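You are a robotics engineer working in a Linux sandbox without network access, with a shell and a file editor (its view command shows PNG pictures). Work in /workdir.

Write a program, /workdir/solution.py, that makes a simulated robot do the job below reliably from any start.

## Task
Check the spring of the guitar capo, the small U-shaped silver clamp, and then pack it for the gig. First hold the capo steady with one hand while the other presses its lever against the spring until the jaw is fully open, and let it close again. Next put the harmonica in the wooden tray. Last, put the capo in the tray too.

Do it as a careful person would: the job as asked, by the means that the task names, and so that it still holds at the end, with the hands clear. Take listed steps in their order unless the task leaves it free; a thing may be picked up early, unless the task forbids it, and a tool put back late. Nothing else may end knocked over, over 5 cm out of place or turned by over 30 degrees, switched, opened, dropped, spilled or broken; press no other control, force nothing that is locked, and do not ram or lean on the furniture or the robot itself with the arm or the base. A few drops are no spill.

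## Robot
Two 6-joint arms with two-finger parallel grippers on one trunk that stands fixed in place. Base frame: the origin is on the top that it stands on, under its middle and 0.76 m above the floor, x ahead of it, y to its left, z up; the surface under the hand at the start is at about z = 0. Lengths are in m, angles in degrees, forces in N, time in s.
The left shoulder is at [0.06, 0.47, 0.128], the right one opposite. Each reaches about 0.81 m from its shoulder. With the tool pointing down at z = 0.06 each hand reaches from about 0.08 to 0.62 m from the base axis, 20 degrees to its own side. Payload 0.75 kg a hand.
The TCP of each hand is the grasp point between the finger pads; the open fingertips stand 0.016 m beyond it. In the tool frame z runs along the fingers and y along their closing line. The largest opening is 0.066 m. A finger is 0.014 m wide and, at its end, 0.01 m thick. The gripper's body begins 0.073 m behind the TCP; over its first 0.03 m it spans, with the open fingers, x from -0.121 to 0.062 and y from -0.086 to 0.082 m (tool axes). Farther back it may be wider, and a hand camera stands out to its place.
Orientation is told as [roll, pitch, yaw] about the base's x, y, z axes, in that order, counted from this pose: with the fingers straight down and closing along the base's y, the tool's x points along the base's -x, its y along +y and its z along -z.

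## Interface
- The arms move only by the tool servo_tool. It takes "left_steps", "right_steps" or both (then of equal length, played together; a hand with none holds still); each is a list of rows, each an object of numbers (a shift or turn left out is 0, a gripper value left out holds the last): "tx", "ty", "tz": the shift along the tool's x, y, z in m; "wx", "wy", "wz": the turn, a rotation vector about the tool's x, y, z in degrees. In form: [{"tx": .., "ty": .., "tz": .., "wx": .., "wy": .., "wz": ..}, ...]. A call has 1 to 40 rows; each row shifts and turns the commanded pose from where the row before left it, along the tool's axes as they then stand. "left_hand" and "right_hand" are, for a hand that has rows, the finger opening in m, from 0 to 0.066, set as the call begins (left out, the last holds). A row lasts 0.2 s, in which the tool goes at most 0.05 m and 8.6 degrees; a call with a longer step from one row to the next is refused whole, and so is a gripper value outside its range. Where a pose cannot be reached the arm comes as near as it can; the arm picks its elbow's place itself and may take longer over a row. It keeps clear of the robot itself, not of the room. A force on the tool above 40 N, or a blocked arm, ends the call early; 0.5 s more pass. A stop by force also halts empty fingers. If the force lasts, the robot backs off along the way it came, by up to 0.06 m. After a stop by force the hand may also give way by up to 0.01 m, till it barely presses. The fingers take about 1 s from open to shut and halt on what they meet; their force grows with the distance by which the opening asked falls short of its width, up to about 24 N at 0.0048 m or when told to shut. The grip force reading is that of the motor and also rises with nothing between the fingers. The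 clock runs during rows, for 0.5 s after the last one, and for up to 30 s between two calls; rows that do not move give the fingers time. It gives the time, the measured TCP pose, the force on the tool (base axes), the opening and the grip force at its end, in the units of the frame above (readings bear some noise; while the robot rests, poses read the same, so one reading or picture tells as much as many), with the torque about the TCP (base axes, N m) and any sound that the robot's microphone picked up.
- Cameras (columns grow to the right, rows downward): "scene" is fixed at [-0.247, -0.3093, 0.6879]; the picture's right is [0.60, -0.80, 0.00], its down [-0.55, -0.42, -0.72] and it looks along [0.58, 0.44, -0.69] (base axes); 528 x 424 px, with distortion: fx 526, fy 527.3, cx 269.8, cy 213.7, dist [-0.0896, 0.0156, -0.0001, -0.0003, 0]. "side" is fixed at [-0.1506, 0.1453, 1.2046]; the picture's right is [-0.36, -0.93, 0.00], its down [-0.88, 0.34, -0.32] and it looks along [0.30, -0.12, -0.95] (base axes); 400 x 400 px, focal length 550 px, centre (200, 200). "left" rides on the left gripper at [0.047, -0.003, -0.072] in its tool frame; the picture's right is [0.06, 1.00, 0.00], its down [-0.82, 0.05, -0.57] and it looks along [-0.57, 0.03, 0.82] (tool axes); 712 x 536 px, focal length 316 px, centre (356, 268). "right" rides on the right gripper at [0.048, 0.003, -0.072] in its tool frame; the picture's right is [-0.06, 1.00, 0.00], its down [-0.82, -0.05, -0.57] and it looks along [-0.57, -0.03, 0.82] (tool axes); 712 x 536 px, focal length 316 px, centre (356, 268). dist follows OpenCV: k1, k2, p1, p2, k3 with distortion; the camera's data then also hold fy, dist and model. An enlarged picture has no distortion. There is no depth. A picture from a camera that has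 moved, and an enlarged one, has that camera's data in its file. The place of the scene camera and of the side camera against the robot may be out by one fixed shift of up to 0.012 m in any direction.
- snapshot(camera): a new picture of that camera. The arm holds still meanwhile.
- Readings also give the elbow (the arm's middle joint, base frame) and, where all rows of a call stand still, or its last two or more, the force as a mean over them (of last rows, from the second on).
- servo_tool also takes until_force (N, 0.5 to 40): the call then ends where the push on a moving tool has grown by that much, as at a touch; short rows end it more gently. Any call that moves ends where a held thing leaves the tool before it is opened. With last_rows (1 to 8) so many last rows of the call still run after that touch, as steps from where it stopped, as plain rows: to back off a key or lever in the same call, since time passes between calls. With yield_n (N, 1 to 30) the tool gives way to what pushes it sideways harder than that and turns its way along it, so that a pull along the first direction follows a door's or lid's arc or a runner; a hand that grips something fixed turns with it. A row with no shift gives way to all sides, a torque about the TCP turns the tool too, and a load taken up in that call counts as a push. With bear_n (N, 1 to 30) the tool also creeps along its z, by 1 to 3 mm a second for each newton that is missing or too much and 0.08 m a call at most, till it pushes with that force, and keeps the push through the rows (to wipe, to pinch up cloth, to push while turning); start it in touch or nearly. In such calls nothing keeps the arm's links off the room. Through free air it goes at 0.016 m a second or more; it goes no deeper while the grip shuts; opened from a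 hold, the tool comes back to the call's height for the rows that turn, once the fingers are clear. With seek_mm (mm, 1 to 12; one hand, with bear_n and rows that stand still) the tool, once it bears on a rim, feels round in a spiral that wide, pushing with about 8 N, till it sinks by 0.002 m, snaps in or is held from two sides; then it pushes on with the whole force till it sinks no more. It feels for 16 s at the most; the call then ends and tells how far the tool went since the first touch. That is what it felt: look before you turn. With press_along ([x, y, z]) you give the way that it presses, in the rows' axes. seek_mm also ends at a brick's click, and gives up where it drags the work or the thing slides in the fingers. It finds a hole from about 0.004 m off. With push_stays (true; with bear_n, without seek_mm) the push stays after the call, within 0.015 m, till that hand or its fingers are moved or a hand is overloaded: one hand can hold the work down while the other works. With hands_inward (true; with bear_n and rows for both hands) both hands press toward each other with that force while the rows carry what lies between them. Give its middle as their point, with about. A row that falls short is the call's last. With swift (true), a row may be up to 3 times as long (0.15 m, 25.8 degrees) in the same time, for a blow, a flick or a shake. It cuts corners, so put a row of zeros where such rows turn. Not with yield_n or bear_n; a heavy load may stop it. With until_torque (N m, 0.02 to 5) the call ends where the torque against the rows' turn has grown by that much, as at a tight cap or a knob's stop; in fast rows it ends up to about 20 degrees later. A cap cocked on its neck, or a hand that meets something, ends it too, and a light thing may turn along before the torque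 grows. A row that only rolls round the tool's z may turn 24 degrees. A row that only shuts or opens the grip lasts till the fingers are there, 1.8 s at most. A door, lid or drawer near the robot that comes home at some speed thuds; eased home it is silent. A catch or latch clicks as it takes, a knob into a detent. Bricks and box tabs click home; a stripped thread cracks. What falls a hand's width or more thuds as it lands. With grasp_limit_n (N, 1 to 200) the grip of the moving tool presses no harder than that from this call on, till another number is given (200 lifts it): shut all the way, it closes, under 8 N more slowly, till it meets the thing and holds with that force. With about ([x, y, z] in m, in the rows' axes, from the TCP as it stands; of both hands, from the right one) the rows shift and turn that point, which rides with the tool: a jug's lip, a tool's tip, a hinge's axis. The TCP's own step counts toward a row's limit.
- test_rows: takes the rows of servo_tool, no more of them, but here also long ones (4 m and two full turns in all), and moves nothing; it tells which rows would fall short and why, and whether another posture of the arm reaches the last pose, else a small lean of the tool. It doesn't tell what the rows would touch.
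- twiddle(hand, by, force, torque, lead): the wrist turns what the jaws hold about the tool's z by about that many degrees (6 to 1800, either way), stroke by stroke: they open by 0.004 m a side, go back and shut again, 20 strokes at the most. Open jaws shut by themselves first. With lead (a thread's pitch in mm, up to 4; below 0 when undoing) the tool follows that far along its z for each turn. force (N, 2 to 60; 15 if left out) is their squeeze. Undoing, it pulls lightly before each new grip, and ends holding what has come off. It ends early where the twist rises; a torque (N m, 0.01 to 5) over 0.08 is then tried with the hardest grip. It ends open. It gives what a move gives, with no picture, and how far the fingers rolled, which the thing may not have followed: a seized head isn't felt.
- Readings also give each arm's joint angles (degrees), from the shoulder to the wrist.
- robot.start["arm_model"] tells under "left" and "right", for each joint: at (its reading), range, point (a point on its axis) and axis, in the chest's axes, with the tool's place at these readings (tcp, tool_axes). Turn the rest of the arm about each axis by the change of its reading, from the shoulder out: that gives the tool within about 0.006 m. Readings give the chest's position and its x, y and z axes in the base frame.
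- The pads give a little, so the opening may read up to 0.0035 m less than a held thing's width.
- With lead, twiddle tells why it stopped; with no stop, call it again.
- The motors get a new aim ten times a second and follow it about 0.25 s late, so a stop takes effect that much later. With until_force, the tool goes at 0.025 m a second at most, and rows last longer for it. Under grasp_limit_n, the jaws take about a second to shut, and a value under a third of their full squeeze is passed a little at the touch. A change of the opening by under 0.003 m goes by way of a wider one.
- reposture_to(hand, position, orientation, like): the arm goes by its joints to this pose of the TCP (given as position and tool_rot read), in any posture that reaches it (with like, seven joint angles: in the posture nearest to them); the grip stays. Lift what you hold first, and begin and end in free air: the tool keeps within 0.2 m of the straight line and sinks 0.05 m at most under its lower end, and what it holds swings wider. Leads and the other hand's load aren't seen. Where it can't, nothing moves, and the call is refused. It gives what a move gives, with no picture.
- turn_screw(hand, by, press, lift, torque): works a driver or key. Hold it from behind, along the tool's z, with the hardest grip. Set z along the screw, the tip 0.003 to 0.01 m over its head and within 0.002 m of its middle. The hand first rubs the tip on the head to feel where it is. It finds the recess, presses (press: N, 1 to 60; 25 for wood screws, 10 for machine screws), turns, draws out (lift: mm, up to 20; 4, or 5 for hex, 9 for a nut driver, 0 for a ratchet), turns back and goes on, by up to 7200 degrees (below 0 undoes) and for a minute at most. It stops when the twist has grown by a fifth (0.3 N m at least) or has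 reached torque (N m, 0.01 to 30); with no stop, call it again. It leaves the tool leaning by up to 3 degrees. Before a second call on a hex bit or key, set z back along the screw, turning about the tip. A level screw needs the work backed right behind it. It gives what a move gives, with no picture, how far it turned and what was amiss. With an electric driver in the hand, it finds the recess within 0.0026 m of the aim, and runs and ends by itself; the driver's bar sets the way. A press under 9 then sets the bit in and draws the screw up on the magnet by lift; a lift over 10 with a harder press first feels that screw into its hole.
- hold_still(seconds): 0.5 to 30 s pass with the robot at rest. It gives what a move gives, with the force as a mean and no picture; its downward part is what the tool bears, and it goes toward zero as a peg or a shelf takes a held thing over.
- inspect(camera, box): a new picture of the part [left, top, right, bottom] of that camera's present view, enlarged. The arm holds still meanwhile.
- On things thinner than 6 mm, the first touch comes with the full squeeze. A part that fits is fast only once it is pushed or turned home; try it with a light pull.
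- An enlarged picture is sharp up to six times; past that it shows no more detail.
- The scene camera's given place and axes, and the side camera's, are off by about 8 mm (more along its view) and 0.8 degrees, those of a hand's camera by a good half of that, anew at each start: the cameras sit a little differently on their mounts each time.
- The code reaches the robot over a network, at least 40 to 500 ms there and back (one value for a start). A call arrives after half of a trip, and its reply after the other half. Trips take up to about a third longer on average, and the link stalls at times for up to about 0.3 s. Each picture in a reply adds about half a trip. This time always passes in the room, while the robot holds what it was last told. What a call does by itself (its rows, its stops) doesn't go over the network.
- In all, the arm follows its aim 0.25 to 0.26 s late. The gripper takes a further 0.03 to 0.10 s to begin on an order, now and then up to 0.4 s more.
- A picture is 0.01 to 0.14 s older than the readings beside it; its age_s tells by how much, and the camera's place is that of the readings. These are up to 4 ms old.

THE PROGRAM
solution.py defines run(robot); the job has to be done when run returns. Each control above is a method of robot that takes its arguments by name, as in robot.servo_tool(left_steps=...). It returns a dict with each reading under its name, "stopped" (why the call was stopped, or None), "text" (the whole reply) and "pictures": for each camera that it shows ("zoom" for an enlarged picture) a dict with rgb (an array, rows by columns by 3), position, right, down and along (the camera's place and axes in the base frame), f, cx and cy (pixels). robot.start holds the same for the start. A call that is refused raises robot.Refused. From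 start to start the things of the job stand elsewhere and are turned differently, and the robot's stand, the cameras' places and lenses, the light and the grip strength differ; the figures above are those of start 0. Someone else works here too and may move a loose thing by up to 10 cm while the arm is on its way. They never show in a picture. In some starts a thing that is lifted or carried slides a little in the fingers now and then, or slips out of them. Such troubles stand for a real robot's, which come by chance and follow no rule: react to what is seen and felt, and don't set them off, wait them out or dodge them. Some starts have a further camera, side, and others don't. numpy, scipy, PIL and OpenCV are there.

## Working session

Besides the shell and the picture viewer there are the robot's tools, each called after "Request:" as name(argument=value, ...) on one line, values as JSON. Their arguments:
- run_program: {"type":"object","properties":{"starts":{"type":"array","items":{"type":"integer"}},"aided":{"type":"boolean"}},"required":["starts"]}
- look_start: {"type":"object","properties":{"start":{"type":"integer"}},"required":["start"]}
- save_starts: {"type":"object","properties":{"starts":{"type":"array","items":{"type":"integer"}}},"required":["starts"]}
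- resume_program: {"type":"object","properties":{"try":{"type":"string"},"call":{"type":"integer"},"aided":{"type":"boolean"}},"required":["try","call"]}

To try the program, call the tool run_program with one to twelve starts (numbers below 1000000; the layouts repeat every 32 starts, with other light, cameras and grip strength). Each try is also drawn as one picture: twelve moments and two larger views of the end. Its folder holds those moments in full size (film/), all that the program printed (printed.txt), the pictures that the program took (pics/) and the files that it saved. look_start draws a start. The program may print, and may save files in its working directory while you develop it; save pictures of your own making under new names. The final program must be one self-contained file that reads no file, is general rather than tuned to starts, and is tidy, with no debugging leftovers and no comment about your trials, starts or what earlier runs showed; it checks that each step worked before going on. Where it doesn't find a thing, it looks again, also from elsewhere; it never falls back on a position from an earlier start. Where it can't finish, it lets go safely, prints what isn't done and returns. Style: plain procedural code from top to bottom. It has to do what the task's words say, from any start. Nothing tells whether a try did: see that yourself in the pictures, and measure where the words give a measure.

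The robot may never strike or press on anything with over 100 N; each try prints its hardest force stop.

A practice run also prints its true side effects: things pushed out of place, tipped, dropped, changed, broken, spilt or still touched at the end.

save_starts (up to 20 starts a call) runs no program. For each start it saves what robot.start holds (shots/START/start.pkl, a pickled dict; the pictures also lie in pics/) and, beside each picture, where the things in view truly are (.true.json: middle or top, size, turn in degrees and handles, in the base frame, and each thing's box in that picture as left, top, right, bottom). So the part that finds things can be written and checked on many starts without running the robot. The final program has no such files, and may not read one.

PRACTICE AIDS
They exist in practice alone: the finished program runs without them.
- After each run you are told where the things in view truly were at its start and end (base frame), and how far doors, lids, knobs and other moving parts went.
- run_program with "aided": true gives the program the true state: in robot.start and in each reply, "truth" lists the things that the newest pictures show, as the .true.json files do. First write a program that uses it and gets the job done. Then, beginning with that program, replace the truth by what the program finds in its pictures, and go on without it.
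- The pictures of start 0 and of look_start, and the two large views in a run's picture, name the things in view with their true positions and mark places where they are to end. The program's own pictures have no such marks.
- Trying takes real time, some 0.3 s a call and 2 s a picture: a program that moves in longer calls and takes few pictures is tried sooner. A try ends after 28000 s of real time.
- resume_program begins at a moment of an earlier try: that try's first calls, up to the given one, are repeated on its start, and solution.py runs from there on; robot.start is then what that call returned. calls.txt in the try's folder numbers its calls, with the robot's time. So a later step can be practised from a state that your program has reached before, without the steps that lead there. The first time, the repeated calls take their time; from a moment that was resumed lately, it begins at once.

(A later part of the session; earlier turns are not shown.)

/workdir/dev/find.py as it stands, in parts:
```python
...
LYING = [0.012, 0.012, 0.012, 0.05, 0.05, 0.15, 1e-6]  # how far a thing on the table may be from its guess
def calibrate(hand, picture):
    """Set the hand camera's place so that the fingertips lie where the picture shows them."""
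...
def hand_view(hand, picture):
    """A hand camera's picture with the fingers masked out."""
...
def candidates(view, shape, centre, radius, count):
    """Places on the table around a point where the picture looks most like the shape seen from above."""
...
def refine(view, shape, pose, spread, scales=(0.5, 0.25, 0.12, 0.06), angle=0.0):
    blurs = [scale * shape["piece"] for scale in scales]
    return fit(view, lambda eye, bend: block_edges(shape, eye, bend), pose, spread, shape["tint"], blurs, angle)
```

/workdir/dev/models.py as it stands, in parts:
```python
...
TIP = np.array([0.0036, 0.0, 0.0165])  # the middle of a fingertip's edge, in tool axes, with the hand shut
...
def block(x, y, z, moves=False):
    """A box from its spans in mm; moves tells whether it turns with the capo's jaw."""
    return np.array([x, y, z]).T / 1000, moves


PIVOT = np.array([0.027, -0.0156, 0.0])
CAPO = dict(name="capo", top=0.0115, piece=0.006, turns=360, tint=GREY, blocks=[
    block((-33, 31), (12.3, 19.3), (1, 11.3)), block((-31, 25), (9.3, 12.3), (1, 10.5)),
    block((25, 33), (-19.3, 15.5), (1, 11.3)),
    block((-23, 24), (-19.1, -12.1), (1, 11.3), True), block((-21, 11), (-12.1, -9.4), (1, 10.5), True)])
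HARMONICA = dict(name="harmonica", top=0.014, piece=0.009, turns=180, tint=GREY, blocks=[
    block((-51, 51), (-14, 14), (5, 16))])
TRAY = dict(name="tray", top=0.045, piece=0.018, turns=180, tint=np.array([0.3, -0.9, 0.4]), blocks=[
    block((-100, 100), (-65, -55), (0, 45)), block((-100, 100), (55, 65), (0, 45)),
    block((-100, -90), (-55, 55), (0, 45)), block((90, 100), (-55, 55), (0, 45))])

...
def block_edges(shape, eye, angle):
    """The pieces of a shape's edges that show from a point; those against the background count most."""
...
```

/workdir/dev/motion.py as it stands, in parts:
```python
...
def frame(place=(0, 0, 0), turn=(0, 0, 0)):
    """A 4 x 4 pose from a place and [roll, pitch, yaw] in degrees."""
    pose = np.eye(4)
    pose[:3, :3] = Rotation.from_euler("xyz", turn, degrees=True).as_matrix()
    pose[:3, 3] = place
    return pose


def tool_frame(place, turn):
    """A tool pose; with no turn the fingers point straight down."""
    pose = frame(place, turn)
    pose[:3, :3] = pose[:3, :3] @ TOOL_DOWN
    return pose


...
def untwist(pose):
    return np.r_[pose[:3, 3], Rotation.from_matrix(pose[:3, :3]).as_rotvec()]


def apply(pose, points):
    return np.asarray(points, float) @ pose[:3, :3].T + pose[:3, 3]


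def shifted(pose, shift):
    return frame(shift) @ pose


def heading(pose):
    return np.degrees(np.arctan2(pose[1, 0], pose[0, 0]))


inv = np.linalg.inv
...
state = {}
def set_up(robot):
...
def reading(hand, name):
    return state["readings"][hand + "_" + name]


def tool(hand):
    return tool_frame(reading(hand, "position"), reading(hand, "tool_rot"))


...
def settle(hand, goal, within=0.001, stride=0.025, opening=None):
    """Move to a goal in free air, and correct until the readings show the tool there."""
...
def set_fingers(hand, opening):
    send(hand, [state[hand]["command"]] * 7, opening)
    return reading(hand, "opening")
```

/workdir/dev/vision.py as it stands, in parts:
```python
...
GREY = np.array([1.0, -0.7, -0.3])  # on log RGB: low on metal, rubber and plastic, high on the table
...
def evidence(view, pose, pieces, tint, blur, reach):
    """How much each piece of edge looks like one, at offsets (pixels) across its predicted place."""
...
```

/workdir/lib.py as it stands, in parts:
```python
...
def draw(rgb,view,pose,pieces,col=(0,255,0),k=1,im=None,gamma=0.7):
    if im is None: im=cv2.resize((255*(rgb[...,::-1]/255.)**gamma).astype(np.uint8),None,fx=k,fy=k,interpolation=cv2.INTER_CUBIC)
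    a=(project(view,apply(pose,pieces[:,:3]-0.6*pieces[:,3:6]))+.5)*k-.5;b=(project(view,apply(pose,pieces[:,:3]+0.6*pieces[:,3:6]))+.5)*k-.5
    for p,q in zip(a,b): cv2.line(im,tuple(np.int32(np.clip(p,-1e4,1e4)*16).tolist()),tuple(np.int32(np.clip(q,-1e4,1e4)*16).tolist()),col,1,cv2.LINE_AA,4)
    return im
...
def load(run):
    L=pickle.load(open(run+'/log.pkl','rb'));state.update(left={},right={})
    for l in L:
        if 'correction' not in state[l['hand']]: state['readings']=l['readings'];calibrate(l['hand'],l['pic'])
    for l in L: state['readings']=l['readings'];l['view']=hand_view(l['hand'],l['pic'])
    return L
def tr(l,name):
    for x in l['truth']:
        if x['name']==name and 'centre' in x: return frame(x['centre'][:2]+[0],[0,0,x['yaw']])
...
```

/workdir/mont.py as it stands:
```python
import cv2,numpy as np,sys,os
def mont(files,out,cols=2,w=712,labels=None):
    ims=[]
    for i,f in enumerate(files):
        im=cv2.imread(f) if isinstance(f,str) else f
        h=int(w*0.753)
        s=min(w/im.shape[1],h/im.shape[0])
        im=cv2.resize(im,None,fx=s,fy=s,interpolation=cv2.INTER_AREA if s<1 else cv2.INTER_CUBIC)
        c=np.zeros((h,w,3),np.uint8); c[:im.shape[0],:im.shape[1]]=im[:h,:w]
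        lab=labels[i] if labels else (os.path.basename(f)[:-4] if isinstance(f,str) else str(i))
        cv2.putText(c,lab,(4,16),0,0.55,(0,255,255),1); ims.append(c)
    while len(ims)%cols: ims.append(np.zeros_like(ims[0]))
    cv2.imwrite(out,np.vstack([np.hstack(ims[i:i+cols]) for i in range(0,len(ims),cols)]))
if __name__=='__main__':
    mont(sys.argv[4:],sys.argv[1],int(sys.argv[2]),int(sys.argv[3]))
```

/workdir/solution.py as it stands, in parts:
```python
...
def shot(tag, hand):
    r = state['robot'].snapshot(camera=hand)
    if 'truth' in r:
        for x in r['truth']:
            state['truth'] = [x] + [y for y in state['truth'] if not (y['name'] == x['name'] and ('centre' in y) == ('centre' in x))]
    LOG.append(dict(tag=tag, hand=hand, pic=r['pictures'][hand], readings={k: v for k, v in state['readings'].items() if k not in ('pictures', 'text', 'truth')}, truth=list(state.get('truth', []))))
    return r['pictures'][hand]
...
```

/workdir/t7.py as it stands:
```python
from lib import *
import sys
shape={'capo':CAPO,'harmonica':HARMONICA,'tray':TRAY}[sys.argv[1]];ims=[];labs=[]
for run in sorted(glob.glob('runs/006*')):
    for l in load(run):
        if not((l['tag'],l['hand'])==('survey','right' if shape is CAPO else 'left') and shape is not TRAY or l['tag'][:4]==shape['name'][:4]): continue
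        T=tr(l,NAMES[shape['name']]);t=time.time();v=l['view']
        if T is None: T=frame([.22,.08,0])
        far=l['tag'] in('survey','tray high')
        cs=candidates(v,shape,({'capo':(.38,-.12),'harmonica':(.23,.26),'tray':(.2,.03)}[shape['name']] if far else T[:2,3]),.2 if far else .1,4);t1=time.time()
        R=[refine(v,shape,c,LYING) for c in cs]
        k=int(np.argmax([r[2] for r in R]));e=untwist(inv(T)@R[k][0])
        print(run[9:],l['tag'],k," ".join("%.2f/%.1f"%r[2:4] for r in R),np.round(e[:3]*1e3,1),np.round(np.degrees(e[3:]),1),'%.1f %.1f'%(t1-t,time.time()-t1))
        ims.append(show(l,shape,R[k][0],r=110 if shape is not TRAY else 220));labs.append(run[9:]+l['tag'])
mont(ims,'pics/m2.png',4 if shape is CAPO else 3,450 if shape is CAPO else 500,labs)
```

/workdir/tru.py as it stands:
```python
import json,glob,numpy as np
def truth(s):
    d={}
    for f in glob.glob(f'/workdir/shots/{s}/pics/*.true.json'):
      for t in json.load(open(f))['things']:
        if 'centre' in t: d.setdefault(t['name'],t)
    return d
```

View /workdir/pics/m.png

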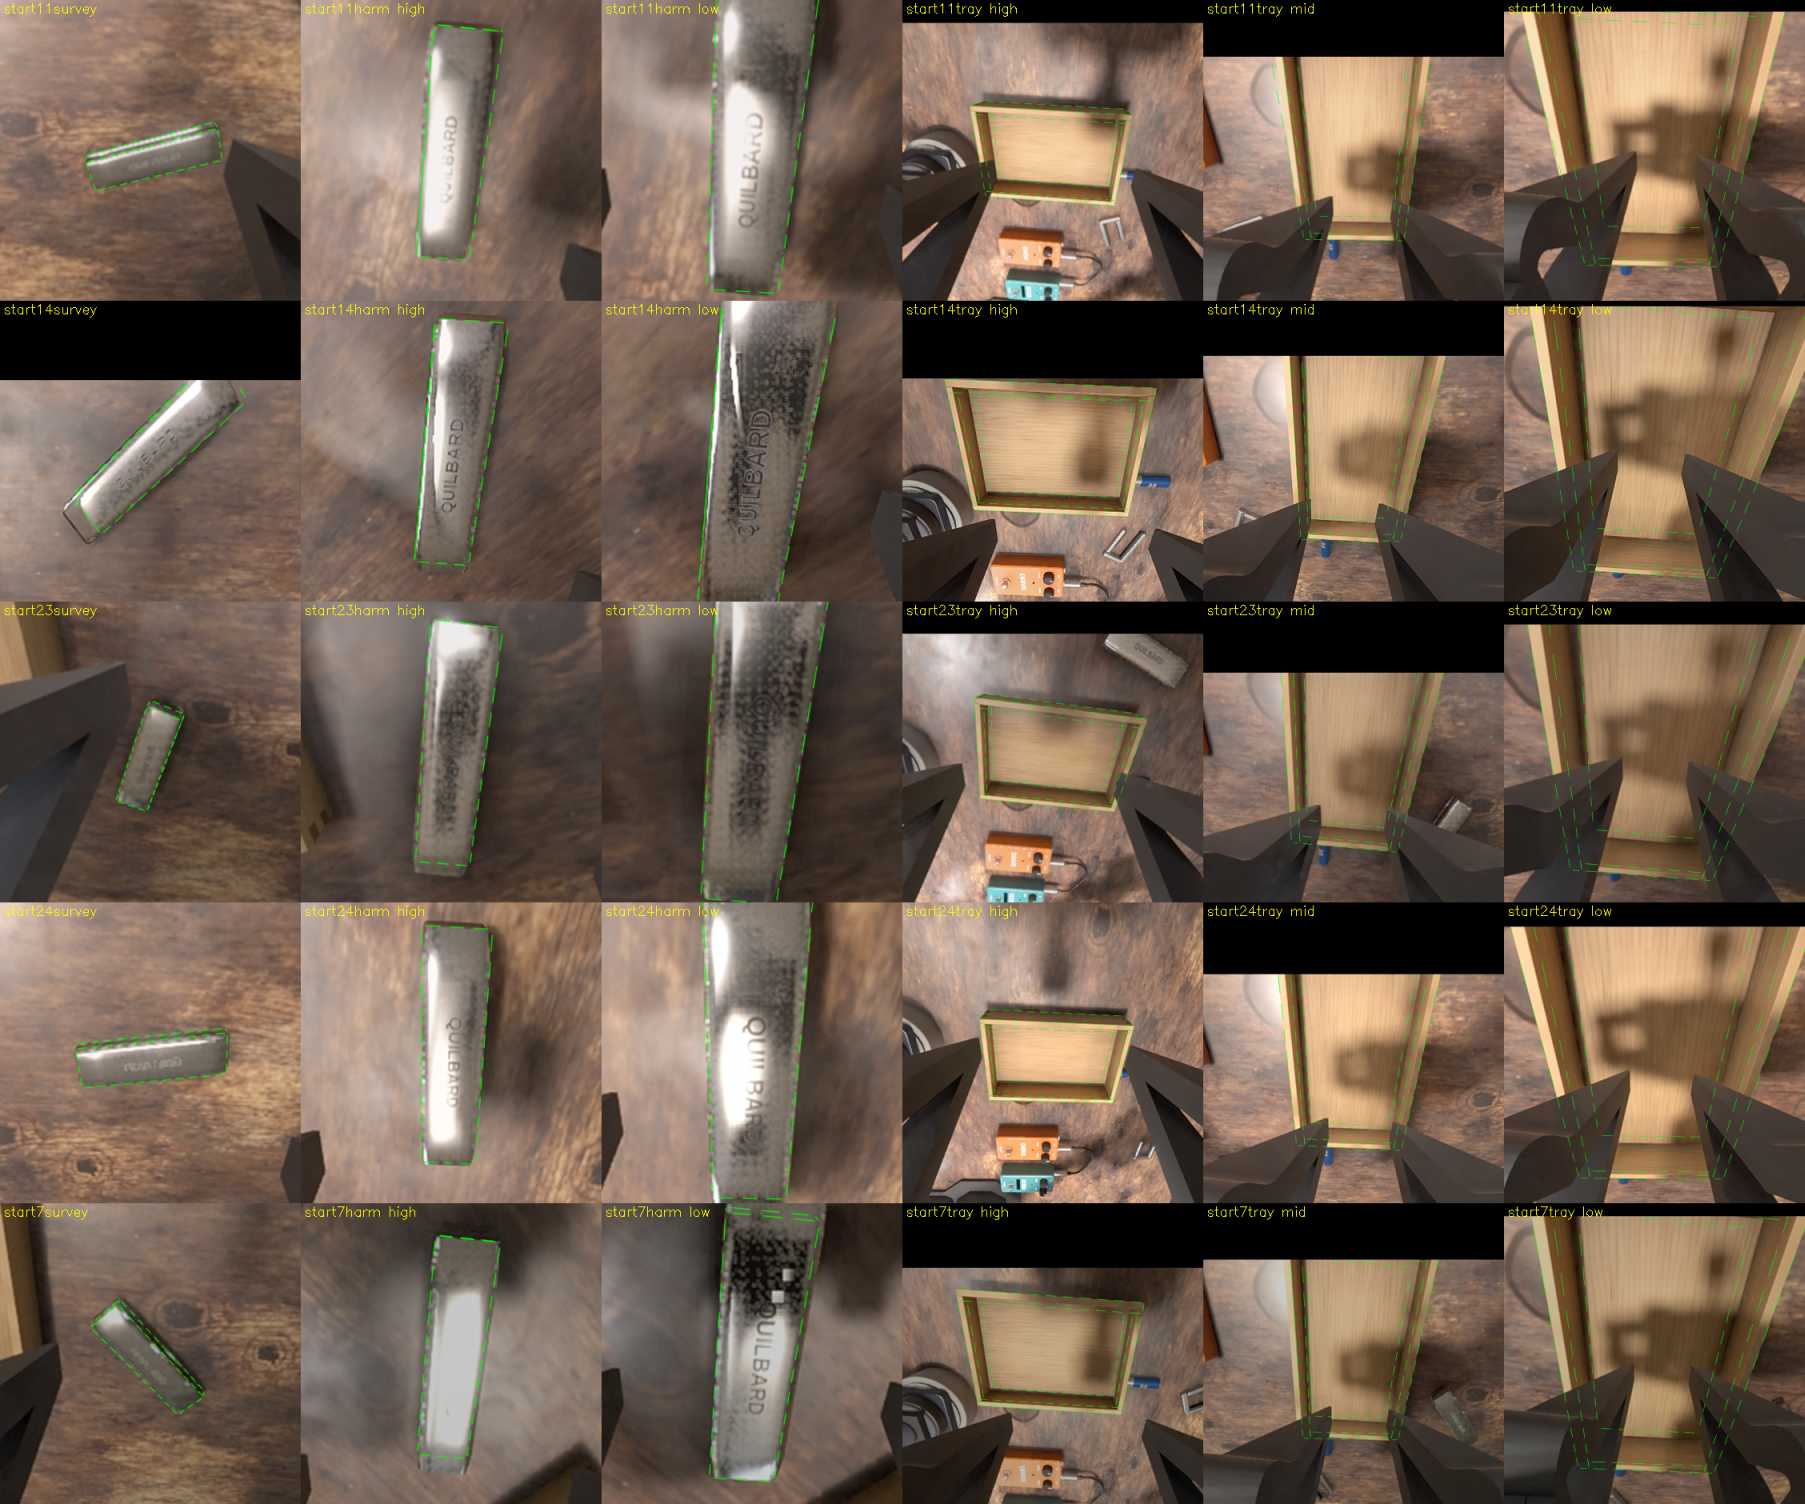

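```bash
cd /workdir
python3 - <<'E'
from lib import *
from tru import truth
import json
def foot(t):
    s=list(t['size'])
    if t.get('tilt',0)==90: s=[s[0],s[2]] if 'pedal' in t['name'] or 'plug' in t['name'] else s
    return frame(t['centre'][:2]+[0],[0,0,t['yaw']]),np.array(s[:2])/2
def dist(P,t):
    F,h=foot(t);q=np.abs(apply(inv(F),P)[:,:2])-h;return (np.linalg.norm(np.maximum(q,0),axis=1)+np.minimum(q.max(1),0)).min()
for nm,pts in (('guitar capo',[[.01,.0143,0]]),('harmonica',[[0,0,0]])):
    out=[]
    for s in range(32):
        T=truth(s)
        if nm not in T: continue
        F,_=foot(T[nm]);P=apply(F,pts)
        d=sorted((round(dist(P,t),3),k) for k,t in T.items() if k!=nm and 'size' in t and len(t['size'])==3)
        out.append((d[0],s,np.round(P[0,:2],2),round(np.hypot(*(P[0,:2]-[.06,.47 if nm=='harmonica' else -.47])),2),round(np.hypot(*P[0,:2]),2)))
    for o in sorted(out,key=lambda o:o[0])[:6]: print(nm,o)
    print('shoulder dist',min(o[3] for o in out),max(o[3] for o in out),'mast',min(o[4] for o in out))
print({k:(t['centre'],t.get('size')) for k,t in truth(0).items() if 'size' in t})
E
```

```text
guitar capo ((np.float64(0.053), 'aa battery'), 16, array([0.37, 0.02]), np.float64(0.58), np.float64(0.37))
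guitar capo ((np.float64(0.063), 'aa battery'), 20, array([ 0.38, -0.04]), np.float64(0.54), np.float64(0.38))
guitar capo ((np.float64(0.07), 'aa battery'), 6, array([ 0.4 , -0.07]), np.float64(0.52), np.float64(0.41))
guitar capo ((np.float64(0.072), 'patch lead plug'), 11, array([ 0.27, -0.11]), np.float64(0.41), np.float64(0.29))
guitar capo ((np.float64(0.075), 'patch lead plug'), 4, array([ 0.33, -0.07]), np.float64(0.48), np.float64(0.34))
guitar capo ((np.float64(0.076), 'wooden tray'), 29, array([ 0.3, -0.1]), np.float64(0.44), np.float64(0.32))
shoulder dist 0.37 0.59 mast 0.29
harmonica ((np.float64(0.034), 'wooden tray'), 18, array([0.25, 0.13]), np.float64(0.39), np.float64(0.28))
harmonica ((np.float64(0.059), 'wooden tray'), 23, array([0.31, 0.15]), np.float64(0.4), np.float64(0.34))
harmonica ((np.float64(0.071), 'wooden tray'), 25, array([0.34, 0.16]), np.float64(0.42), np.float64(0.38))
harmonica ((np.float64(0.082), 'wooden tray'), 0, array([0.21, 0.18]), np.float64(0.33), np.float64(0.27))
harmonica ((np.float64(0.086), 'wooden tray'), 7, array([0.25, 0.23]), np.float64(0.3), np.float64(0.34))
harmonica ((np.float64(0.099), 'wooden tray'), 31, array([0.24, 0.19]), np.float64(0.33), np.float64(0.31))
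shoulder dist 0.15 0.42 mast 0.27
{'guitar capo': ([0.336, -0.143, 0.006], [0.066, 0.039, 0.012]), 'harmonica': ([0.209, 0.177, 0.011], [0.102, 0.028, 0.021]), 'aa battery': ([0.3, 0.0, 0.007], [0.05, 0.014, 0.015]), 'patch lead plug': ([0.199, -0.181, 0.018], [0.013, 0.013, 0.062]), 'wooden tray': ([0.17, 0.03, 0.023], [0.2, 0.13, 0.045]), 'drive pedal': ([0.13, -0.165, 0.018], [0.066, 0.036, 0.12]), 'echo pedal': ([0.13, -0.285, 0.018], [0.066, 0.036, 0.12])}
```

```bash
cd /workdir; python3 - <<'E'
s=open('dev/models.py').read()
s=s.replace('block((-51, 51), (-14, 14), (5, 16))','block((-50.5, 50.5), (-13, 13), (6, 16))')
s=s.replace('block((90, 100), (-55, 55), (0, 45))])','block((90, 100), (-55, 55), (0, 45)),\n    block((-91, 91), (-56, 56), (1, 6))])')
s=s.replace('turns=360, tint=GREY,','turns=360, tint=GREY, match=0.76,').replace('turns=180, tint=GREY,','turns=180, tint=GREY, match=0.72,').replace('np.array([0.3, -0.9, 0.4]),','np.array([0.3, -0.9, 0.4]), match=0.58,')
open('dev/models.py','w').write(s)
E
cat >> dev/find.py <<'E'


def look(hand):
    return hand_view(hand, state["robot"].snapshot(camera=hand)["pictures"][hand])


def level(pose):
    return frame(pose[:3, 3], [0, 0, heading(pose)])


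def spot(view, shape, centre, radius):
    """Where the picture shows the shape lying around a point; None if it does not."""
    fits = [refine(view, shape, pose, LYING) for pose in candidates(view, shape, centre, radius, 4)]
    pose, _, match, seen = max(fits, key=lambda found: found[2] * min(1, found[3] / 0.6))
    return level(pose) if match > shape["match"] and seen > 0.4 else None
E
cat > dev/p5.py <<'E'

def go(robot):
    for hand in ('left', 'right'): calibrate(hand, robot.start['pictures'][hand])
    move('right', tool_frame([0.29, -0.13, 0.23], [0, 0, 0]))
    pose = spot(look('right'), CAPO, (0.38, -0.12), 0.2)
    grip = tool_frame([0.010, 0.0143, 0.002], [0, 0, 0]) @ frame(-TIP)
    for height in (0.09, 0.09, 0.04, 0.016):
        settle('right', shifted(pose @ grip, [0, 0, height]), 0.0015, opening=0.02 if height < 0.03 else 0.05)
        pose = spot(look('right'), CAPO, pose[:2, 3], 0.1)
    settle('right', pose @ grip, 0.0015); look('right')
    if PROBE:
        for dz in range(1, 7): move('right', shifted(pose @ grip, [0, 0, -0.0015 * dz]), free=False)
        settle('right', pose @ grip, 0.0015)
    log('shut', set_fingers('right', 0), reading('right', 'finger_force'))
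    held = inv(tool('right')) @ pose
    move('right', shifted(tool('right'), [0, 0, 0.05]))
    IN = [0.003] * 3 + [0.08] * 3 + [1e-6]
    held = inv(tool('right')) @ refine(look('right'), CAPO, tool('right') @ held, IN)[0]
    log('held', untwist(grip @ held))
    show = frame([0.42, -0.06, 0.05], [0, 30, -90])
    move('right', show @ inv(held))
    held = inv(tool('right')) @ refine(look('right'), CAPO, tool('right') @ held, IN)[0]
    log('held', untwist(grip @ held))
    capo = tool('right') @ held
    s, c = np.sin(np.radians(15)), np.cos(np.radians(15))
    press = np.array([[s, 0, c, -0.011], [0, -1, 0, -0.006], [c, 0, -s, 0.006], [0, 0, 0, 1]]) @ frame(-TIP + [0, 0.03, 0])
    move('left', shifted(capo @ press @ frame([0, 0, -0.07]), [0, 0.03, 0.05]), opening=0.06)
    for back in (0.07, 0.04, 0.028, 0.014, 0):
        settle('left', capo @ press @ frame([0, 0, -back]))
        look('right')
        capo = refine(look('left'), CAPO, capo, [0.012] * 3 + [0.08] * 3 + [1e-6] if back > 0.05 else [0.003] * 3 + [0.03] * 3 + [1e-6], (0.9, 0.5, 0.25, 0.12, 0.06) if back > 0.05 else (0.3, 0.12, 0.06))[0]
        log('tip in capo', apply(inv(capo) @ tool('left'), TIP - [0, 0.03, 0]) * 1000)
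    angle = 0
    for opening in list(np.arange(0.056, 0.013, -0.004)) + [0.03, 0.045, 0.06]:
        set_fingers('left', opening)
        p, angle, match, seen = refine(look('right'), CAPO, tool('right') @ held, [0.001] * 3 + [0.03] * 3 + [0.2], angle=angle)
        held = inv(tool('right')) @ p
        look('left')
        log('PRESS', opening, reading('left', 'opening'), reading('left', 'finger_force'), 'angle %.1f' % np.degrees(angle), 'true', jaw(), untwist(grip @ held), reading('left', 'position'), reading('right', 'position'))
    move('left', tool('left') @ frame([0, 0, -0.06]))
PROBE = True
E
cat > dev/dbg.py <<'E'

import pickle, time
np.set_printoptions(precision=4, suppress=True, linewidth=220)
LOG = []
def log(*a):
    with open('log.txt', 'a') as f: print('%6.1f' % state['readings']['t'], *a, file=f)
def jaw():
    return [x.get('now') for x in state.get('truth', []) if x['name'] == 'capo jaw']
def look(hand):
    r = state['robot'].snapshot(camera=hand)
    for x in r.get('truth', []):
        state['truth'] = [x] + [y for y in state['truth'] if not (y['name'] == x['name'] and ('centre' in y) == ('centre' in x))]
    LOG.append(dict(tag=str(len(LOG)), hand=hand, pic=r['pictures'][hand], fits=[], correction=state[hand]['correction'], readings={k: v for k, v in state['readings'].items() if k not in ('pictures', 'text', 'truth')}, truth=list(state.get('truth', []))))
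    view = hand_view(hand, r['pictures'][hand]); view['log'] = len(LOG) - 1
    return view
_refine = refine
def refine(view, shape, pose, spread, *a, **k):
    r = _refine(view, shape, pose, spread, *a, **k)
    if 'log' in view:
        LOG[view['log']]['fits'].append((shape, pose, spread, r))
        log('   fit', view['log'], shape['name'], np.round(r[0][:3, 3] * 1000, 1), np.round(Rotation.from_matrix(r[0][:3, :3]).as_euler('xyz', degrees=True), 1), 'jaw %.1f match %.2f seen %.2f' % (np.degrees(r[1]), r[2], r[3]))
    return r
_move = move
def move(hand, goal, *a, **k):
    ok = _move(hand, goal, *a, **k)
    log('  move', hand, np.round(goal[:3, 3] * 1000, 1), 'err', np.round((tool(hand)[:3, 3] - goal[:3, 3]) * 1000, 1), '%.1f' % np.degrees(np.linalg.norm(untwist(inv(goal) @ tool(hand))[3:])), 'F', reading(hand, 'ft_force'), 'open', reading(hand, 'opening'), '' if ok else state['readings']['stopped'])
    return ok
_run = globals().get('run')
def run(robot):
    set_up(robot); truth0 = robot.start.get('truth', [])
    global set_up_
    try:
        if _run: _run(robot)
        else: state['truth'] = truth0; go(robot)
    finally: pickle.dump(LOG, open('log.pkl', 'wb'))
E
sed -i "s/for y in state\['truth'\] if/for y in state.get('truth', []) if/; /global set_up_/d" dev/dbg.py
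cat dev/motion.py dev/vision.py dev/models.py dev/find.py dev/dbg.py dev/p5.py > solution.py; python3 -c "import solution"
```

```text
(no output)
```

Request:
run_program(starts=[0], aided=true)

```text
start 0: the program ran to its end; ended at 133 s after 101 calls; force stops 2, the hardest at 45 N; side effects: none; picture: runs/007_start0/film.png
truly, at the start (base frame, m): guitar capo middle [0.336, -0.143, 0.006], turned -36.0 degrees; capo jaw middle [0.328, -0.154, 0.006], turned to -0.0 degrees (shut 0.0, open 25.0); harmonica middle [0.209, 0.177, 0.011], turned 50.0 degrees; wooden tray top [0.17, 0.03, 0.006], turned 0.0 degrees; patch lead middle [0.258, -0.225, 0.011]; aa battery middle [0.3, 0.0, 0.007], turned 0.0 degrees; patch lead plug middle [0.199, -0.181, 0.018], turned -90.0 degrees; drive gain knob middle [0.166, -0.148, 0.043], turned to 135.0 degrees (shut 0.0, open 270.0); drive tone knob middle [0.166, -0.182, 0.043], turned to 135.0 degrees (shut 0.0, open 270.0); patch lead plug middle [0.199, -0.269, 0.018], turned -90.0 degrees; wooden tray middle [0.17, 0.03, 0.023], turned 0.0 degrees; echo time knob middle [0.166, -0.268, 0.043], turned to 135.0 degrees (shut 0.0, open 270.0); echo mix knob middle [0.166, -0.302, 0.043], turned to 135.0 degrees (shut 0.0, open 270.0); drive pedal middle [0.13, -0.165, 0.018], turned -90.0 degrees; drive pedal footswitch middle [0.094, -0.165, 0.046], slid to -0.0 (shut 0.0, open 0.002); echo pedal middle [0.13, -0.285, 0.018], turned -90.0 degrees
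truly, at the end (base frame, m): guitar capo middle [0.335, -0.145, 0.006], turned -36.0 degrees; capo jaw middle [0.326, -0.157, 0.006], turned to -0.0 degrees (shut 0.0, open 25.0); harmonica middle [0.209, 0.177, 0.011], turned 50.0 degrees; wooden tray top [0.17, 0.03, 0.006], turned 0.0 degrees; aa battery middle [0.3, 0.0, 0.007], turned 0.0 degrees; patch lead middle [0.258, -0.225, 0.011]; patch lead plug middle [0.199, -0.181, 0.018], turned -90.0 degrees; wooden tray middle [0.17, 0.03, 0.023], turned 0.0 degrees; drive gain knob middle [0.166, -0.148, 0.043], turned to 135.0 degrees (shut 0.0, open 270.0); drive tone knob middle [0.166, -0.182, 0.043], turned to 135.0 degrees (shut 0.0, open 270.0); patch lead plug middle [0.199, -0.269, 0.018], turned -90.0 degrees; drive pedal middle [0.13, -0.165, 0.018], turned -90.0 degrees; echo time knob middle [0.166, -0.268, 0.043], turned to 135.0 degrees (shut 0.0, open 270.0); drive pedal footswitch middle [0.094, -0.165, 0.046], slid to -0.0 (shut 0.0, open 0.002); echo mix knob middle [0.166, -0.302, 0.043], turned to 135.0 degrees (shut 0.0, open 270.0); echo pedal middle [0.13, -0.285, 0.018], turned -90.0 degrees
truly, parts that move: capo jaw turns from 0 (shut) to 25 (open) degrees: -0 at the start, -0 to -0 on the way, -0 at the end; drive gain knob turns from 0 (shut) to 270 (open) degrees: 135 at the start, 135 to 135 on the way, 135 at the end; drive tone knob turns from 0 (shut) to 270 (open) degrees: 135 at the start, 135 to 135 on the way, 135 at the end; echo time knob turns from 0 (shut) to 270 (open) degrees: 135 at the start, 135 to 135 on the way, 135 at the end; echo mix knob turns from 0 (shut) to 270 (open) degrees: 135 at the start, 135 to 135 on the way, 135 at the end; drive pedal footswitch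 slides from 0 (shut) to 2 (open) mm: -0 at the start, -0 to -0 on the way, -0 at the end
stopped: stopped in row 4 (right hand): the force on the tool passed its limit at 45 N (the readings are from after the stop); the commanded pose is now the measured one
stopped: stopped in row 1 (right hand): the force on the tool passed its limit at 43 N (the readings are from after the stop); the commanded pose is now the measured one
```

```bash
cd /workdir; head -48 runs/007_start0/log.txt | grep -v "match 0.[0-6]"
```

```text
   3.6   move right [ 290. -130.  230.] err [-0.1  0.3  1.5] 0.3 F [11.5, 14.4, 4.9] open 0.0661 
   3.6    fit 0 capo [ 339.6 -147.    -0.4] [  0.    0.5 -35.8] jaw 0.0 match 0.97 seen 1.00
   3.6    fit 0 capo [ 339.  -147.3    4.2] [ -1.   -0.1 144.2] jaw -0.0 match 0.80 seen 1.00
  10.5   move right [ 359.  -143.4  108.1] err [-0.4  2.3 -0.9] 0.1 F [3.1, 3.8, 6.1] open 0.0502 
  11.9   move right [ 359.  -143.4  108.1] err [ 1.1 -0.8 -1.3] 0.2 F [10.7, 13.4, -1.4] open 0.0502 
  13.4   move right [ 359.  -143.4  108.1] err [-0.1 -2.  -0.2] 0.4 F [3.9, 4.7, -5.7] open 0.0502 
  14.9   move right [ 359.  -143.4  108.1] err [ 0.2  0.4 -0. ] 0.4 F [8.8, 9.5, -0.4] open 0.0502 
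  14.9    fit 1 capo [ 338.7 -145.6   -5.6] [ -0.7  -3.3 -35.4] jaw -0.0 match 0.88 seen 1.00
  18.8   move right [ 358.1 -141.8  102.9] err [-0.7 -2.   1.9] 0.3 F [3.0, 2.0, 7.0] open 0.0502 
  20.3   move right [ 358.1 -141.8  102.9] err [-1.2 -0.3 -1.6] 0.3 F [-9.9, -12.5, -1.4] open 0.0502 
  21.8   move right [ 358.1 -141.8  102.9] err [0.3 0.6 0.7] 0.2 F [-9.2, -8.6, -4.2] open 0.0502 
  21.8    fit 2 capo [ 338.6 -145.6   -5.6] [ -1.3  -2.9 -35.5] jaw -0.0 match 0.89 seen 1.00
  25.6   move right [ 358.  -141.8   52.9] err [ 0.2 -1.1  0.2] 0.1 F [3.2, 2.1, 5.0] open 0.0502 
  25.6    fit 3 capo [ 338.4 -144.    -4.1] [ -1.2   1.  -36. ] jaw 0.0 match 0.83 seen 1.00
  25.6    fit 3 capo [ 338.5 -144.    -4.2] [ -1.1   1.  -36.1] jaw -0.0 match 0.83 seen 1.00
  29.9   move right [ 357.8 -140.4   30.4] err [ 0.4  1.2 -0.4] 0.2 F [3.4, 3.0, 6.1] open 0.0201 
  29.9    fit 4 capo [ 338.5 -143.6   -4.5] [  0.   -1.3 -35.3] jaw -0.0 match 0.83 seen 0.78
  33.7   move right [ 357.9 -139.8   14. ] err [0.1 0.9 1.4] 0.5 F [5.3, 5.7, 14.2] open 0.0208 
  35.2   move right [ 357.9 -139.8   14. ] err [-0.1  0.9  1.4] 0.1 F [0.3, 2.3, 12.7] open 0.0208 
  36.6   move right [ 357.9 -139.8   14. ] err [-0.1  0.9  1.4] 0.2 F [1.6, 3.1, 14.3] open 0.0203 
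  38.1   move right [ 357.9 -139.8   14. ] err [-0.1  1.   1.4] 0.4 F [4.7, 8.8, 17.8] open 0.0208 
  39.6   move right [ 357.9 -139.8   14. ] err [-0.1  1.   1.5] 0.4 F [-3.5, 1.1, 15.0] open 0.0208 
  41.3   move right [ 357.9 -139.8   12.5] err [-0.1  0.9  3. ] 0.5 F [-1.0, 1.9, 20.3] open 0.0208 
  42.8   move right [ 357.9 -139.8   11. ] err [0.1 1.1 4.5] 0.6 F [-5.6, -1.0, 24.7] open 0.0212 
  44.3   move right [ 357.9 -139.8    9.5] err [0.2 1.1 5.9] 0.5 F [-16.3, -14.6, 23.9] open 0.0212 
  45.6   move right [ 357.9 -139.8    8. ] err [1.  1.9 8. ] 0.7 F [-5.5, -6.3, -2.0] open 0.025 stopped in row 4 (right hand): the force on the tool passed its limit at 45 N (the readings are from after the stop); the commanded pose is now the measured one
  47.1   move right [ 357.9 -139.8    6.5] err [0.9 2.4 9.3] 0.9 F [3.8, 5.8, 19.6] open 0.0231 
  48.6   move right [ 357.9 -139.8    5. ] err [ 1.   2.6 10.7] 1.1 F [-3.8, -1.0, 32.4] open 0.0234 
  50.1   move right [ 357.9 -139.8   14. ] err [0.8 2.3 1.5] 0.4 F [-11.5, -11.0, 18.6] open 0.022 
  51.6   move right [ 357.9 -139.8   14. ] err [0.7 2.2 1.5] 0.4 F [4.5, 10.0, 23.3] open 0.0223 
  53.0   move right [ 357.9 -139.8   14. ] err [0.4 1.9 1.5] 0.4 F [6.9, 12.9, 21.3] open 0.0217 
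  54.5   move right [ 357.9 -139.8   14. ] err [0.2 1.9 1.5] 0.5 F [7.7, 15.7, 30.3] open 0.0215 
  56.0   move right [ 357.9 -139.8   14. ] err [0.1 1.7 1.5] 0.6 F [-0.1, 7.1, 29.7] open 0.0212 
  57.0 shut 0.0134 0.0
  58.9   move right [ 355.9 -140.9   65.6] err [-0.3 -0.4 -2.3] 0.2 F [-1.9, -2.3, -10.0] open 0.0134 
```

```bash
cd /workdir; cat >> lib.py <<'E'
def load2(run):
    L=pickle.load(open(run+'/log.pkl','rb'));state.update(left={},right={})
    for l in L: state['readings']=l['readings'];state[l['hand']]['correction']=l['correction'];l['view']=hand_view(l['hand'],l['pic'])
    return L
def drawfit(l,k=1,gamma=.6,best=None):
    v=l['view'];im=cv2.resize((255*(l['pic']['rgb'][...,::-1]/255.)**gamma).astype(np.uint8),None,fx=k,fy=k,interpolation=cv2.INTER_CUBIC)
    if l['fits']:
        sh,_,_,r=max(l['fits'],key=lambda f:f[3][2]*min(1,f[3][3]/.6)) if best is None else l['fits'][best]
        im=draw(None,v,r[0],block_edges(sh,apply(inv(r[0]),v['camera'][:3,3]),r[1]),k=k,im=im)
    return im
E
python3 - <<'E'
from lib import *
L=load2('runs/007_start0')
cv2.imwrite('pics/m.png',np.hstack([drawfit(L[3],4)[0:1100,1000:1800],drawfit(L[4],4)[0:1100,900:1800]]))
E
```

```text
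(no output)
```

View /workdir/pics/m.png

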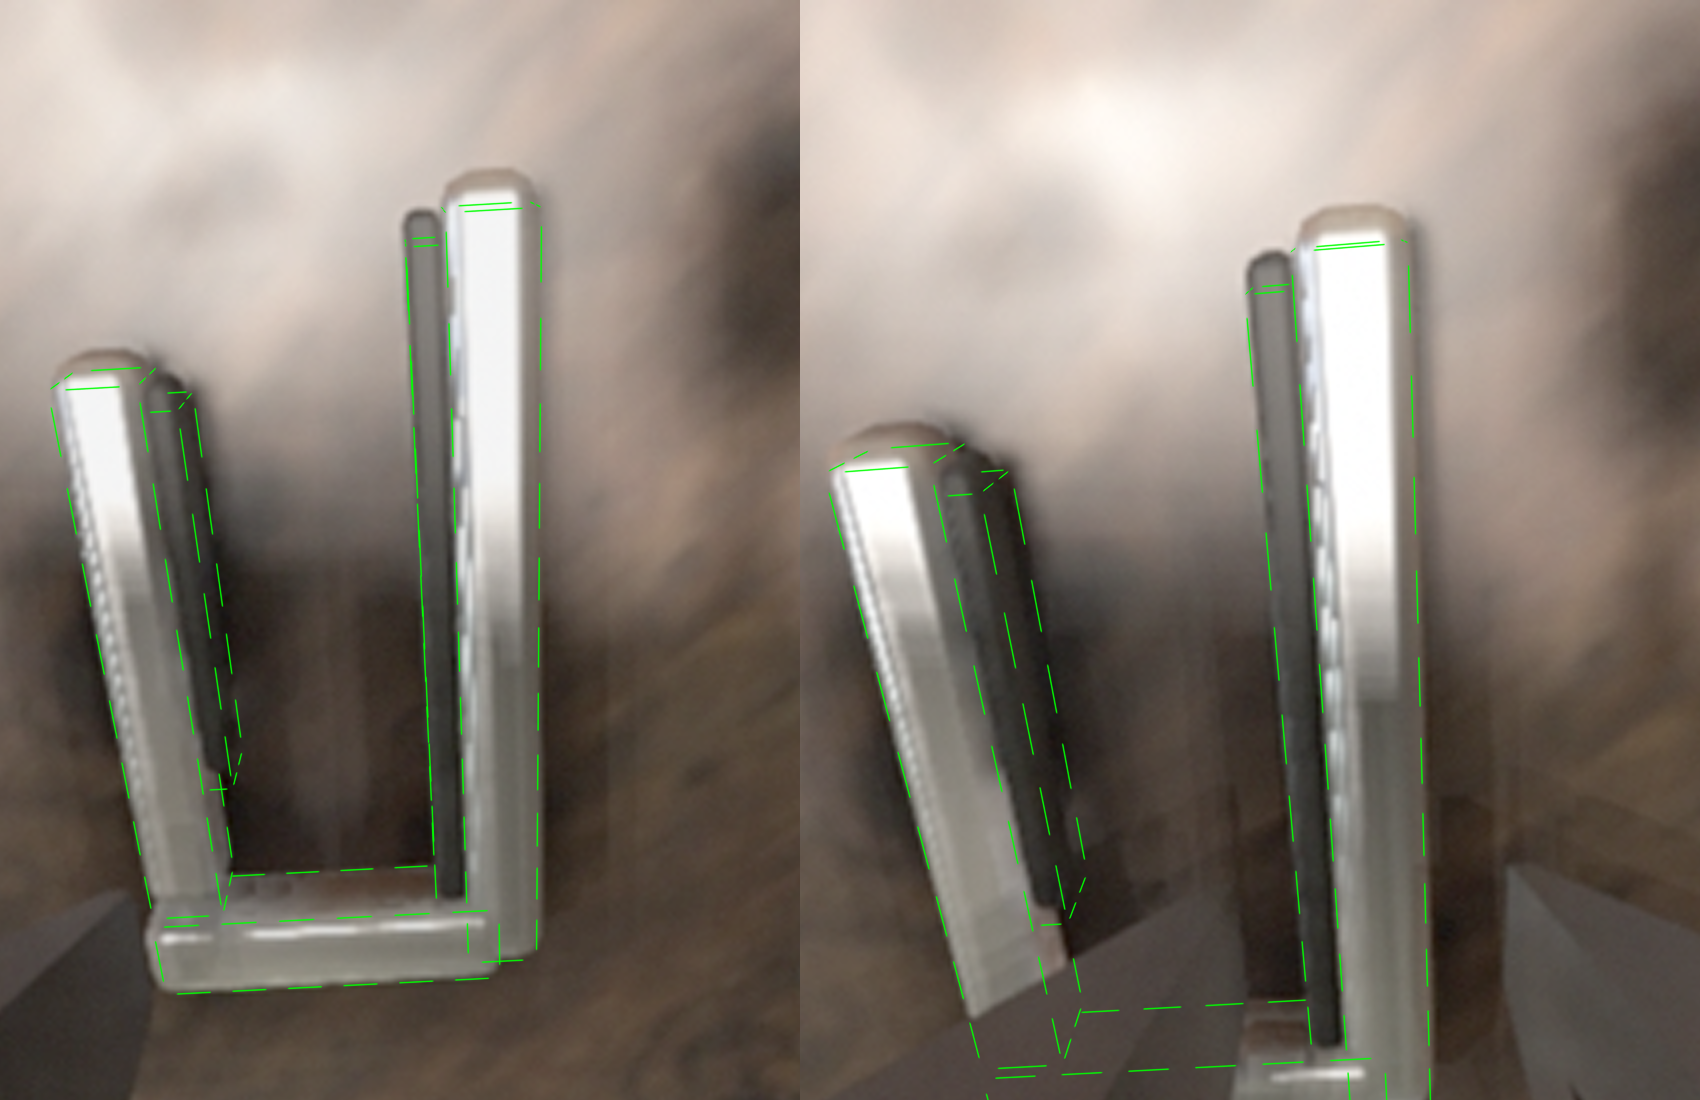

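```bash
cd /workdir; cat > t8.py <<'E'
from lib import *
data=[]
for run in sorted(glob.glob('runs/006*')):
    for l in load(run):
        if l['tag'] in('capo low','capo narrow','capo high'):
            T=tr(l,'guitar capo');p=spot(l['view'],CAPO,T[:2,3],.06);data.append([l['view'],p,run[9:]+l['tag']])
L=load2('runs/007_start0')
for i in (2,3,4): data.append([L[i]['view'],spot(L[i]['view'],CAPO,(.34,-.145),.05),'0 %d'%i])
def mk(d):
    return dict(CAPO,blocks=[block((d[0],d[1]),(d[2],d[3]),(1,11.3)),block((d[4],d[6]),(d[5],d[2]),(1,10.5)),block((d[6],d[7]),(d[8],d[9]),(1,11.3)),block((d[10],d[11]),(d[12],d[13]),(1,11.3),True),block((d[14],d[15]),(d[13],d[16]),(1,10.5),True)])
d=np.array([-33,31,12.3,19.3,-31,9.3,25,33,-19.3,15.5,-23,24,-19.1,-12.1,-21,11,-9.4])
def score(sh):
    s=0
    for v,p,n in data:
        if 'high' in n or n=='0 2': continue
        pc=block_edges(sh,apply(inv(p),v['camera'][:3,3]),0);st,cl,_,_=evidence(v,p,pc,GREY,1.0,6)
        s+=(np.minimum(st[:,12],4)*cl[:,12]*np.linalg.norm(pc[:,3:6],axis=1)).sum()/(cl[:,12]*np.linalg.norm(pc[:,3:6],axis=1)).sum()
    return s
for it in range(3):
    sh=mk(d)
    for x in data:
        v,p,n=x;c=v['camera'][:3,3];q=p.copy();q[:3,3]=c+(p[:3,3]-c)*(c[2]+.0005)/(c[2]-p[2,3])
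        x[1]=refine(v,sh,q,[.003,.003,.0006,.04,.04,.05,1e-6],(.25,.12,.06))[0]
    for k in range(len(d)):
        o=np.arange(-1.2,1.3,.3);sc=[score(mk(d+e*np.eye(len(d))[k])) for e in o];d[k]+=.8*o[np.argmax(sc)]
    print(np.round(d,1),score(mk(d)))
sh=mk(d)
for v,p,n in data:
    r=refine(v,sh,level(shifted(p,[.003,.002,0])),LYING);print(n,round(r[0][2,3]*1e3,1),round(r[2],2))
E
time python3 t8.py
```

```text
Traceback (most recent call last):
  File "/workdir/t8.py", line 22, in <module>
    v,p,n=x;c=v['camera'][:3,3];q=p.copy();q[:3,3]=c+(p[:3,3]-c)*(c[2]+.0005)/(c[2]-p[2,3])
                                  ^^^^^^
AttributeError: 'NoneType' object has no attribute 'copy'

real	0m45.940s
user	0m44.079s
sys	0m1.121s
```

```bash
cd /workdir; sed -i 's/^def mk(d):/print([x[2] for x in data if x[1] is None]);data=[x for x in data if x[1] is not None]\ndef mk(d):/' t8.py; time python3 t8.py
```

```text
['start24capo narrow']
[-32.5  30.8  12.3  19.3 -31.    9.3  25.2  32.8 -20.   14.8 -22.   24.  -18.9 -12.1 -20.5  10.3  -9.6] 16.613753706575842
[-32.5  30.8  12.3  19.3 -31.    9.3  25.2  32.8 -20.   14.5 -22.   24.  -18.6 -12.1 -19.8  10.3  -9.6] 17.018256324362508
[-32.5  30.5  12.3  19.3 -31.    9.3  25.2  32.8 -20.   14.3 -22.   23.8 -18.6 -12.1 -19.6  10.5  -9.6] 16.89687100618441
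start11capo high -3.8 0.89
start11capo low -2.9 0.82
start11capo narrow -2.4 0.82
start14capo high 1.4 0.91
start14capo low -0.6 0.99
start14capo narrow -1.4 0.95
start23capo high 0.5 0.97
start23capo low -3.0 0.93
start23capo narrow -2.8 0.97
start24capo high -2.7 0.95
start24capo low -4.0 0.89
start7capo high -3.7 0.93
start7capo low -7.8 0.95
start7capo narrow -2.1 0.9
0 2 -2.4 0.92
0 3 -2.2 0.85
0 4 -3.1 0.86
real	3m14.090s
user	3m12.612s
sys	0m1.080s
```

```bash
cd /workdir; python3 - <<'E'
s=open('dev/models.py').read()
a=s.index('    block((-33, 31)');b=s.index('HARMONICA')
s=s[:a]+'''    block((-32.5, 30.7), (12.3, 19.3), (1, 10.3)), block((-31, 25), (9.3, 12.3), (1, 9.5)),
    block((25.2, 32.8), (-19.8, 14.5), (1, 10.3)),
    block((-22, 24), (-18.6, -12.1), (1, 10.3), True), block((-20, 10.5), (-12.1, -9.6), (1, 9.5), True)])
'''+s[b:]
open('dev/models.py','w').write(s)
s=open('dev/find.py').read()
s=s.replace('''def level(pose):
    return frame(pose[:3, 3], [0, 0, heading(pose)])''','''def level(view, pose):
    """Lay a fitted pose flat; a picture tells distance poorly, so meet the table's height halfway."""
    ray = pose[:3, 3] - view["camera"][:3, 3]
    return frame(pose[:3, 3] - ray / ray[2] * np.clip(pose[2, 3] / 2, -0.008, 0.003), [0, 0, heading(pose)])''').replace('level(pose) if','level(view, pose) if')
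open('dev/find.py','w').write(s)
s=open('dev/p5.py').read()
s=s.replace('PROBE = True','PROBE = False').replace('0.0143, 0.002]','0.0143, 0.003]').replace("settle('right', pose @ grip, 0.0015); look('right')","move('right', pose @ grip); look('right')")
open('dev/p5.py','w').write(s)
E
cat dev/motion.py dev/vision.py dev/models.py dev/find.py dev/dbg.py dev/p5.py > solution.py; python3 -c "import solution"
```

```text
(no output)
```

Request:
run_program(starts=[0], aided=true)

```text
start 0: the program ran to its end; ended at 117 s after 88 calls; force stops 0; side effects: capo is still touched; picture: runs/008_start0/film.png
truly, at the start (base frame, m): guitar capo middle [0.336, -0.143, 0.006], turned -36.0 degrees; capo jaw middle [0.328, -0.154, 0.006], turned to -0.0 degrees (shut 0.0, open 25.0); harmonica middle [0.209, 0.177, 0.011], turned 50.0 degrees; wooden tray top [0.17, 0.03, 0.006], turned 0.0 degrees; patch lead middle [0.258, -0.225, 0.011]; aa battery middle [0.3, 0.0, 0.007], turned 0.0 degrees; patch lead plug middle [0.199, -0.181, 0.018], turned -90.0 degrees; drive gain knob middle [0.166, -0.148, 0.043], turned to 135.0 degrees (shut 0.0, open 270.0); drive tone knob middle [0.166, -0.182, 0.043], turned to 135.0 degrees (shut 0.0, open 270.0); patch lead plug middle [0.199, -0.269, 0.018], turned -90.0 degrees; wooden tray middle [0.17, 0.03, 0.023], turned 0.0 degrees; echo time knob middle [0.166, -0.268, 0.043], turned to 135.0 degrees (shut 0.0, open 270.0); echo mix knob middle [0.166, -0.302, 0.043], turned to 135.0 degrees (shut 0.0, open 270.0); drive pedal middle [0.13, -0.165, 0.018], turned -90.0 degrees; drive pedal footswitch middle [0.094, -0.165, 0.046], slid to -0.0 (shut 0.0, open 0.002); echo pedal middle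 [0.13, -0.285, 0.018], turned -90.0 degrees
truly, at the end (base frame, m): guitar capo middle [0.42, -0.065, 0.054], turned -91.0 degrees; capo jaw middle [0.406, -0.064, 0.054], turned to -0.0 degrees (shut 0.0, open 25.0); harmonica middle [0.209, 0.177, 0.011], turned 50.0 degrees; wooden tray top [0.17, 0.03, 0.006], turned 0.0 degrees; aa battery middle [0.3, 0.0, 0.007], turned 0.0 degrees; patch lead middle [0.258, -0.225, 0.011]; wooden tray middle [0.17, 0.03, 0.023], turned 0.0 degrees; patch lead plug middle [0.199, -0.181, 0.018], turned -90.0 degrees; drive gain knob middle [0.166, -0.148, 0.043], turned to 135.0 degrees (shut 0.0, open 270.0); drive tone knob middle [0.166, -0.182, 0.043], turned to 135.0 degrees (shut 0.0, open 270.0); patch lead plug middle [0.199, -0.269, 0.018], turned -90.0 degrees; drive pedal middle [0.13, -0.165, 0.018], turned -90.0 degrees; echo time knob middle [0.166, -0.268, 0.043], turned to 135.0 degrees (shut 0.0, open 270.0); drive pedal footswitch middle [0.094, -0.165, 0.046], slid to -0.0 (shut 0.0, open 0.002); echo mix knob middle [0.166, -0.302, 0.043], turned to 135.0 degrees (shut 0.0, open 270.0); echo pedal middle [0.13, -0.285, 0.018], turned -90.0 degrees
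truly, parts that move: capo jaw turns from 0 (shut) to 25 (open) degrees: -0 at the start, -0 to -0 on the way, -0 at the end; drive gain knob turns from 0 (shut) to 270 (open) degrees: 135 at the start, 135 to 135 on the way, 135 at the end; drive tone knob turns from 0 (shut) to 270 (open) degrees: 135 at the start, 135 to 135 on the way, 135 at the end; echo time knob turns from 0 (shut) to 270 (open) degrees: 135 at the start, 135 to 135 on the way, 135 at the end; echo mix knob turns from 0 (shut) to 270 (open) degrees: 135 at the start, 135 to 135 on the way, 135 at the end; drive pedal footswitch slides from 0 (shut) to 2 (open) mm: -0 at the start, -0 to -0 on the way, -0 at the end; power strip switch turns from -12 (shut) to 12 (open) degrees: 12 at the start, 12 to 12 on the way, 12 at the end
```

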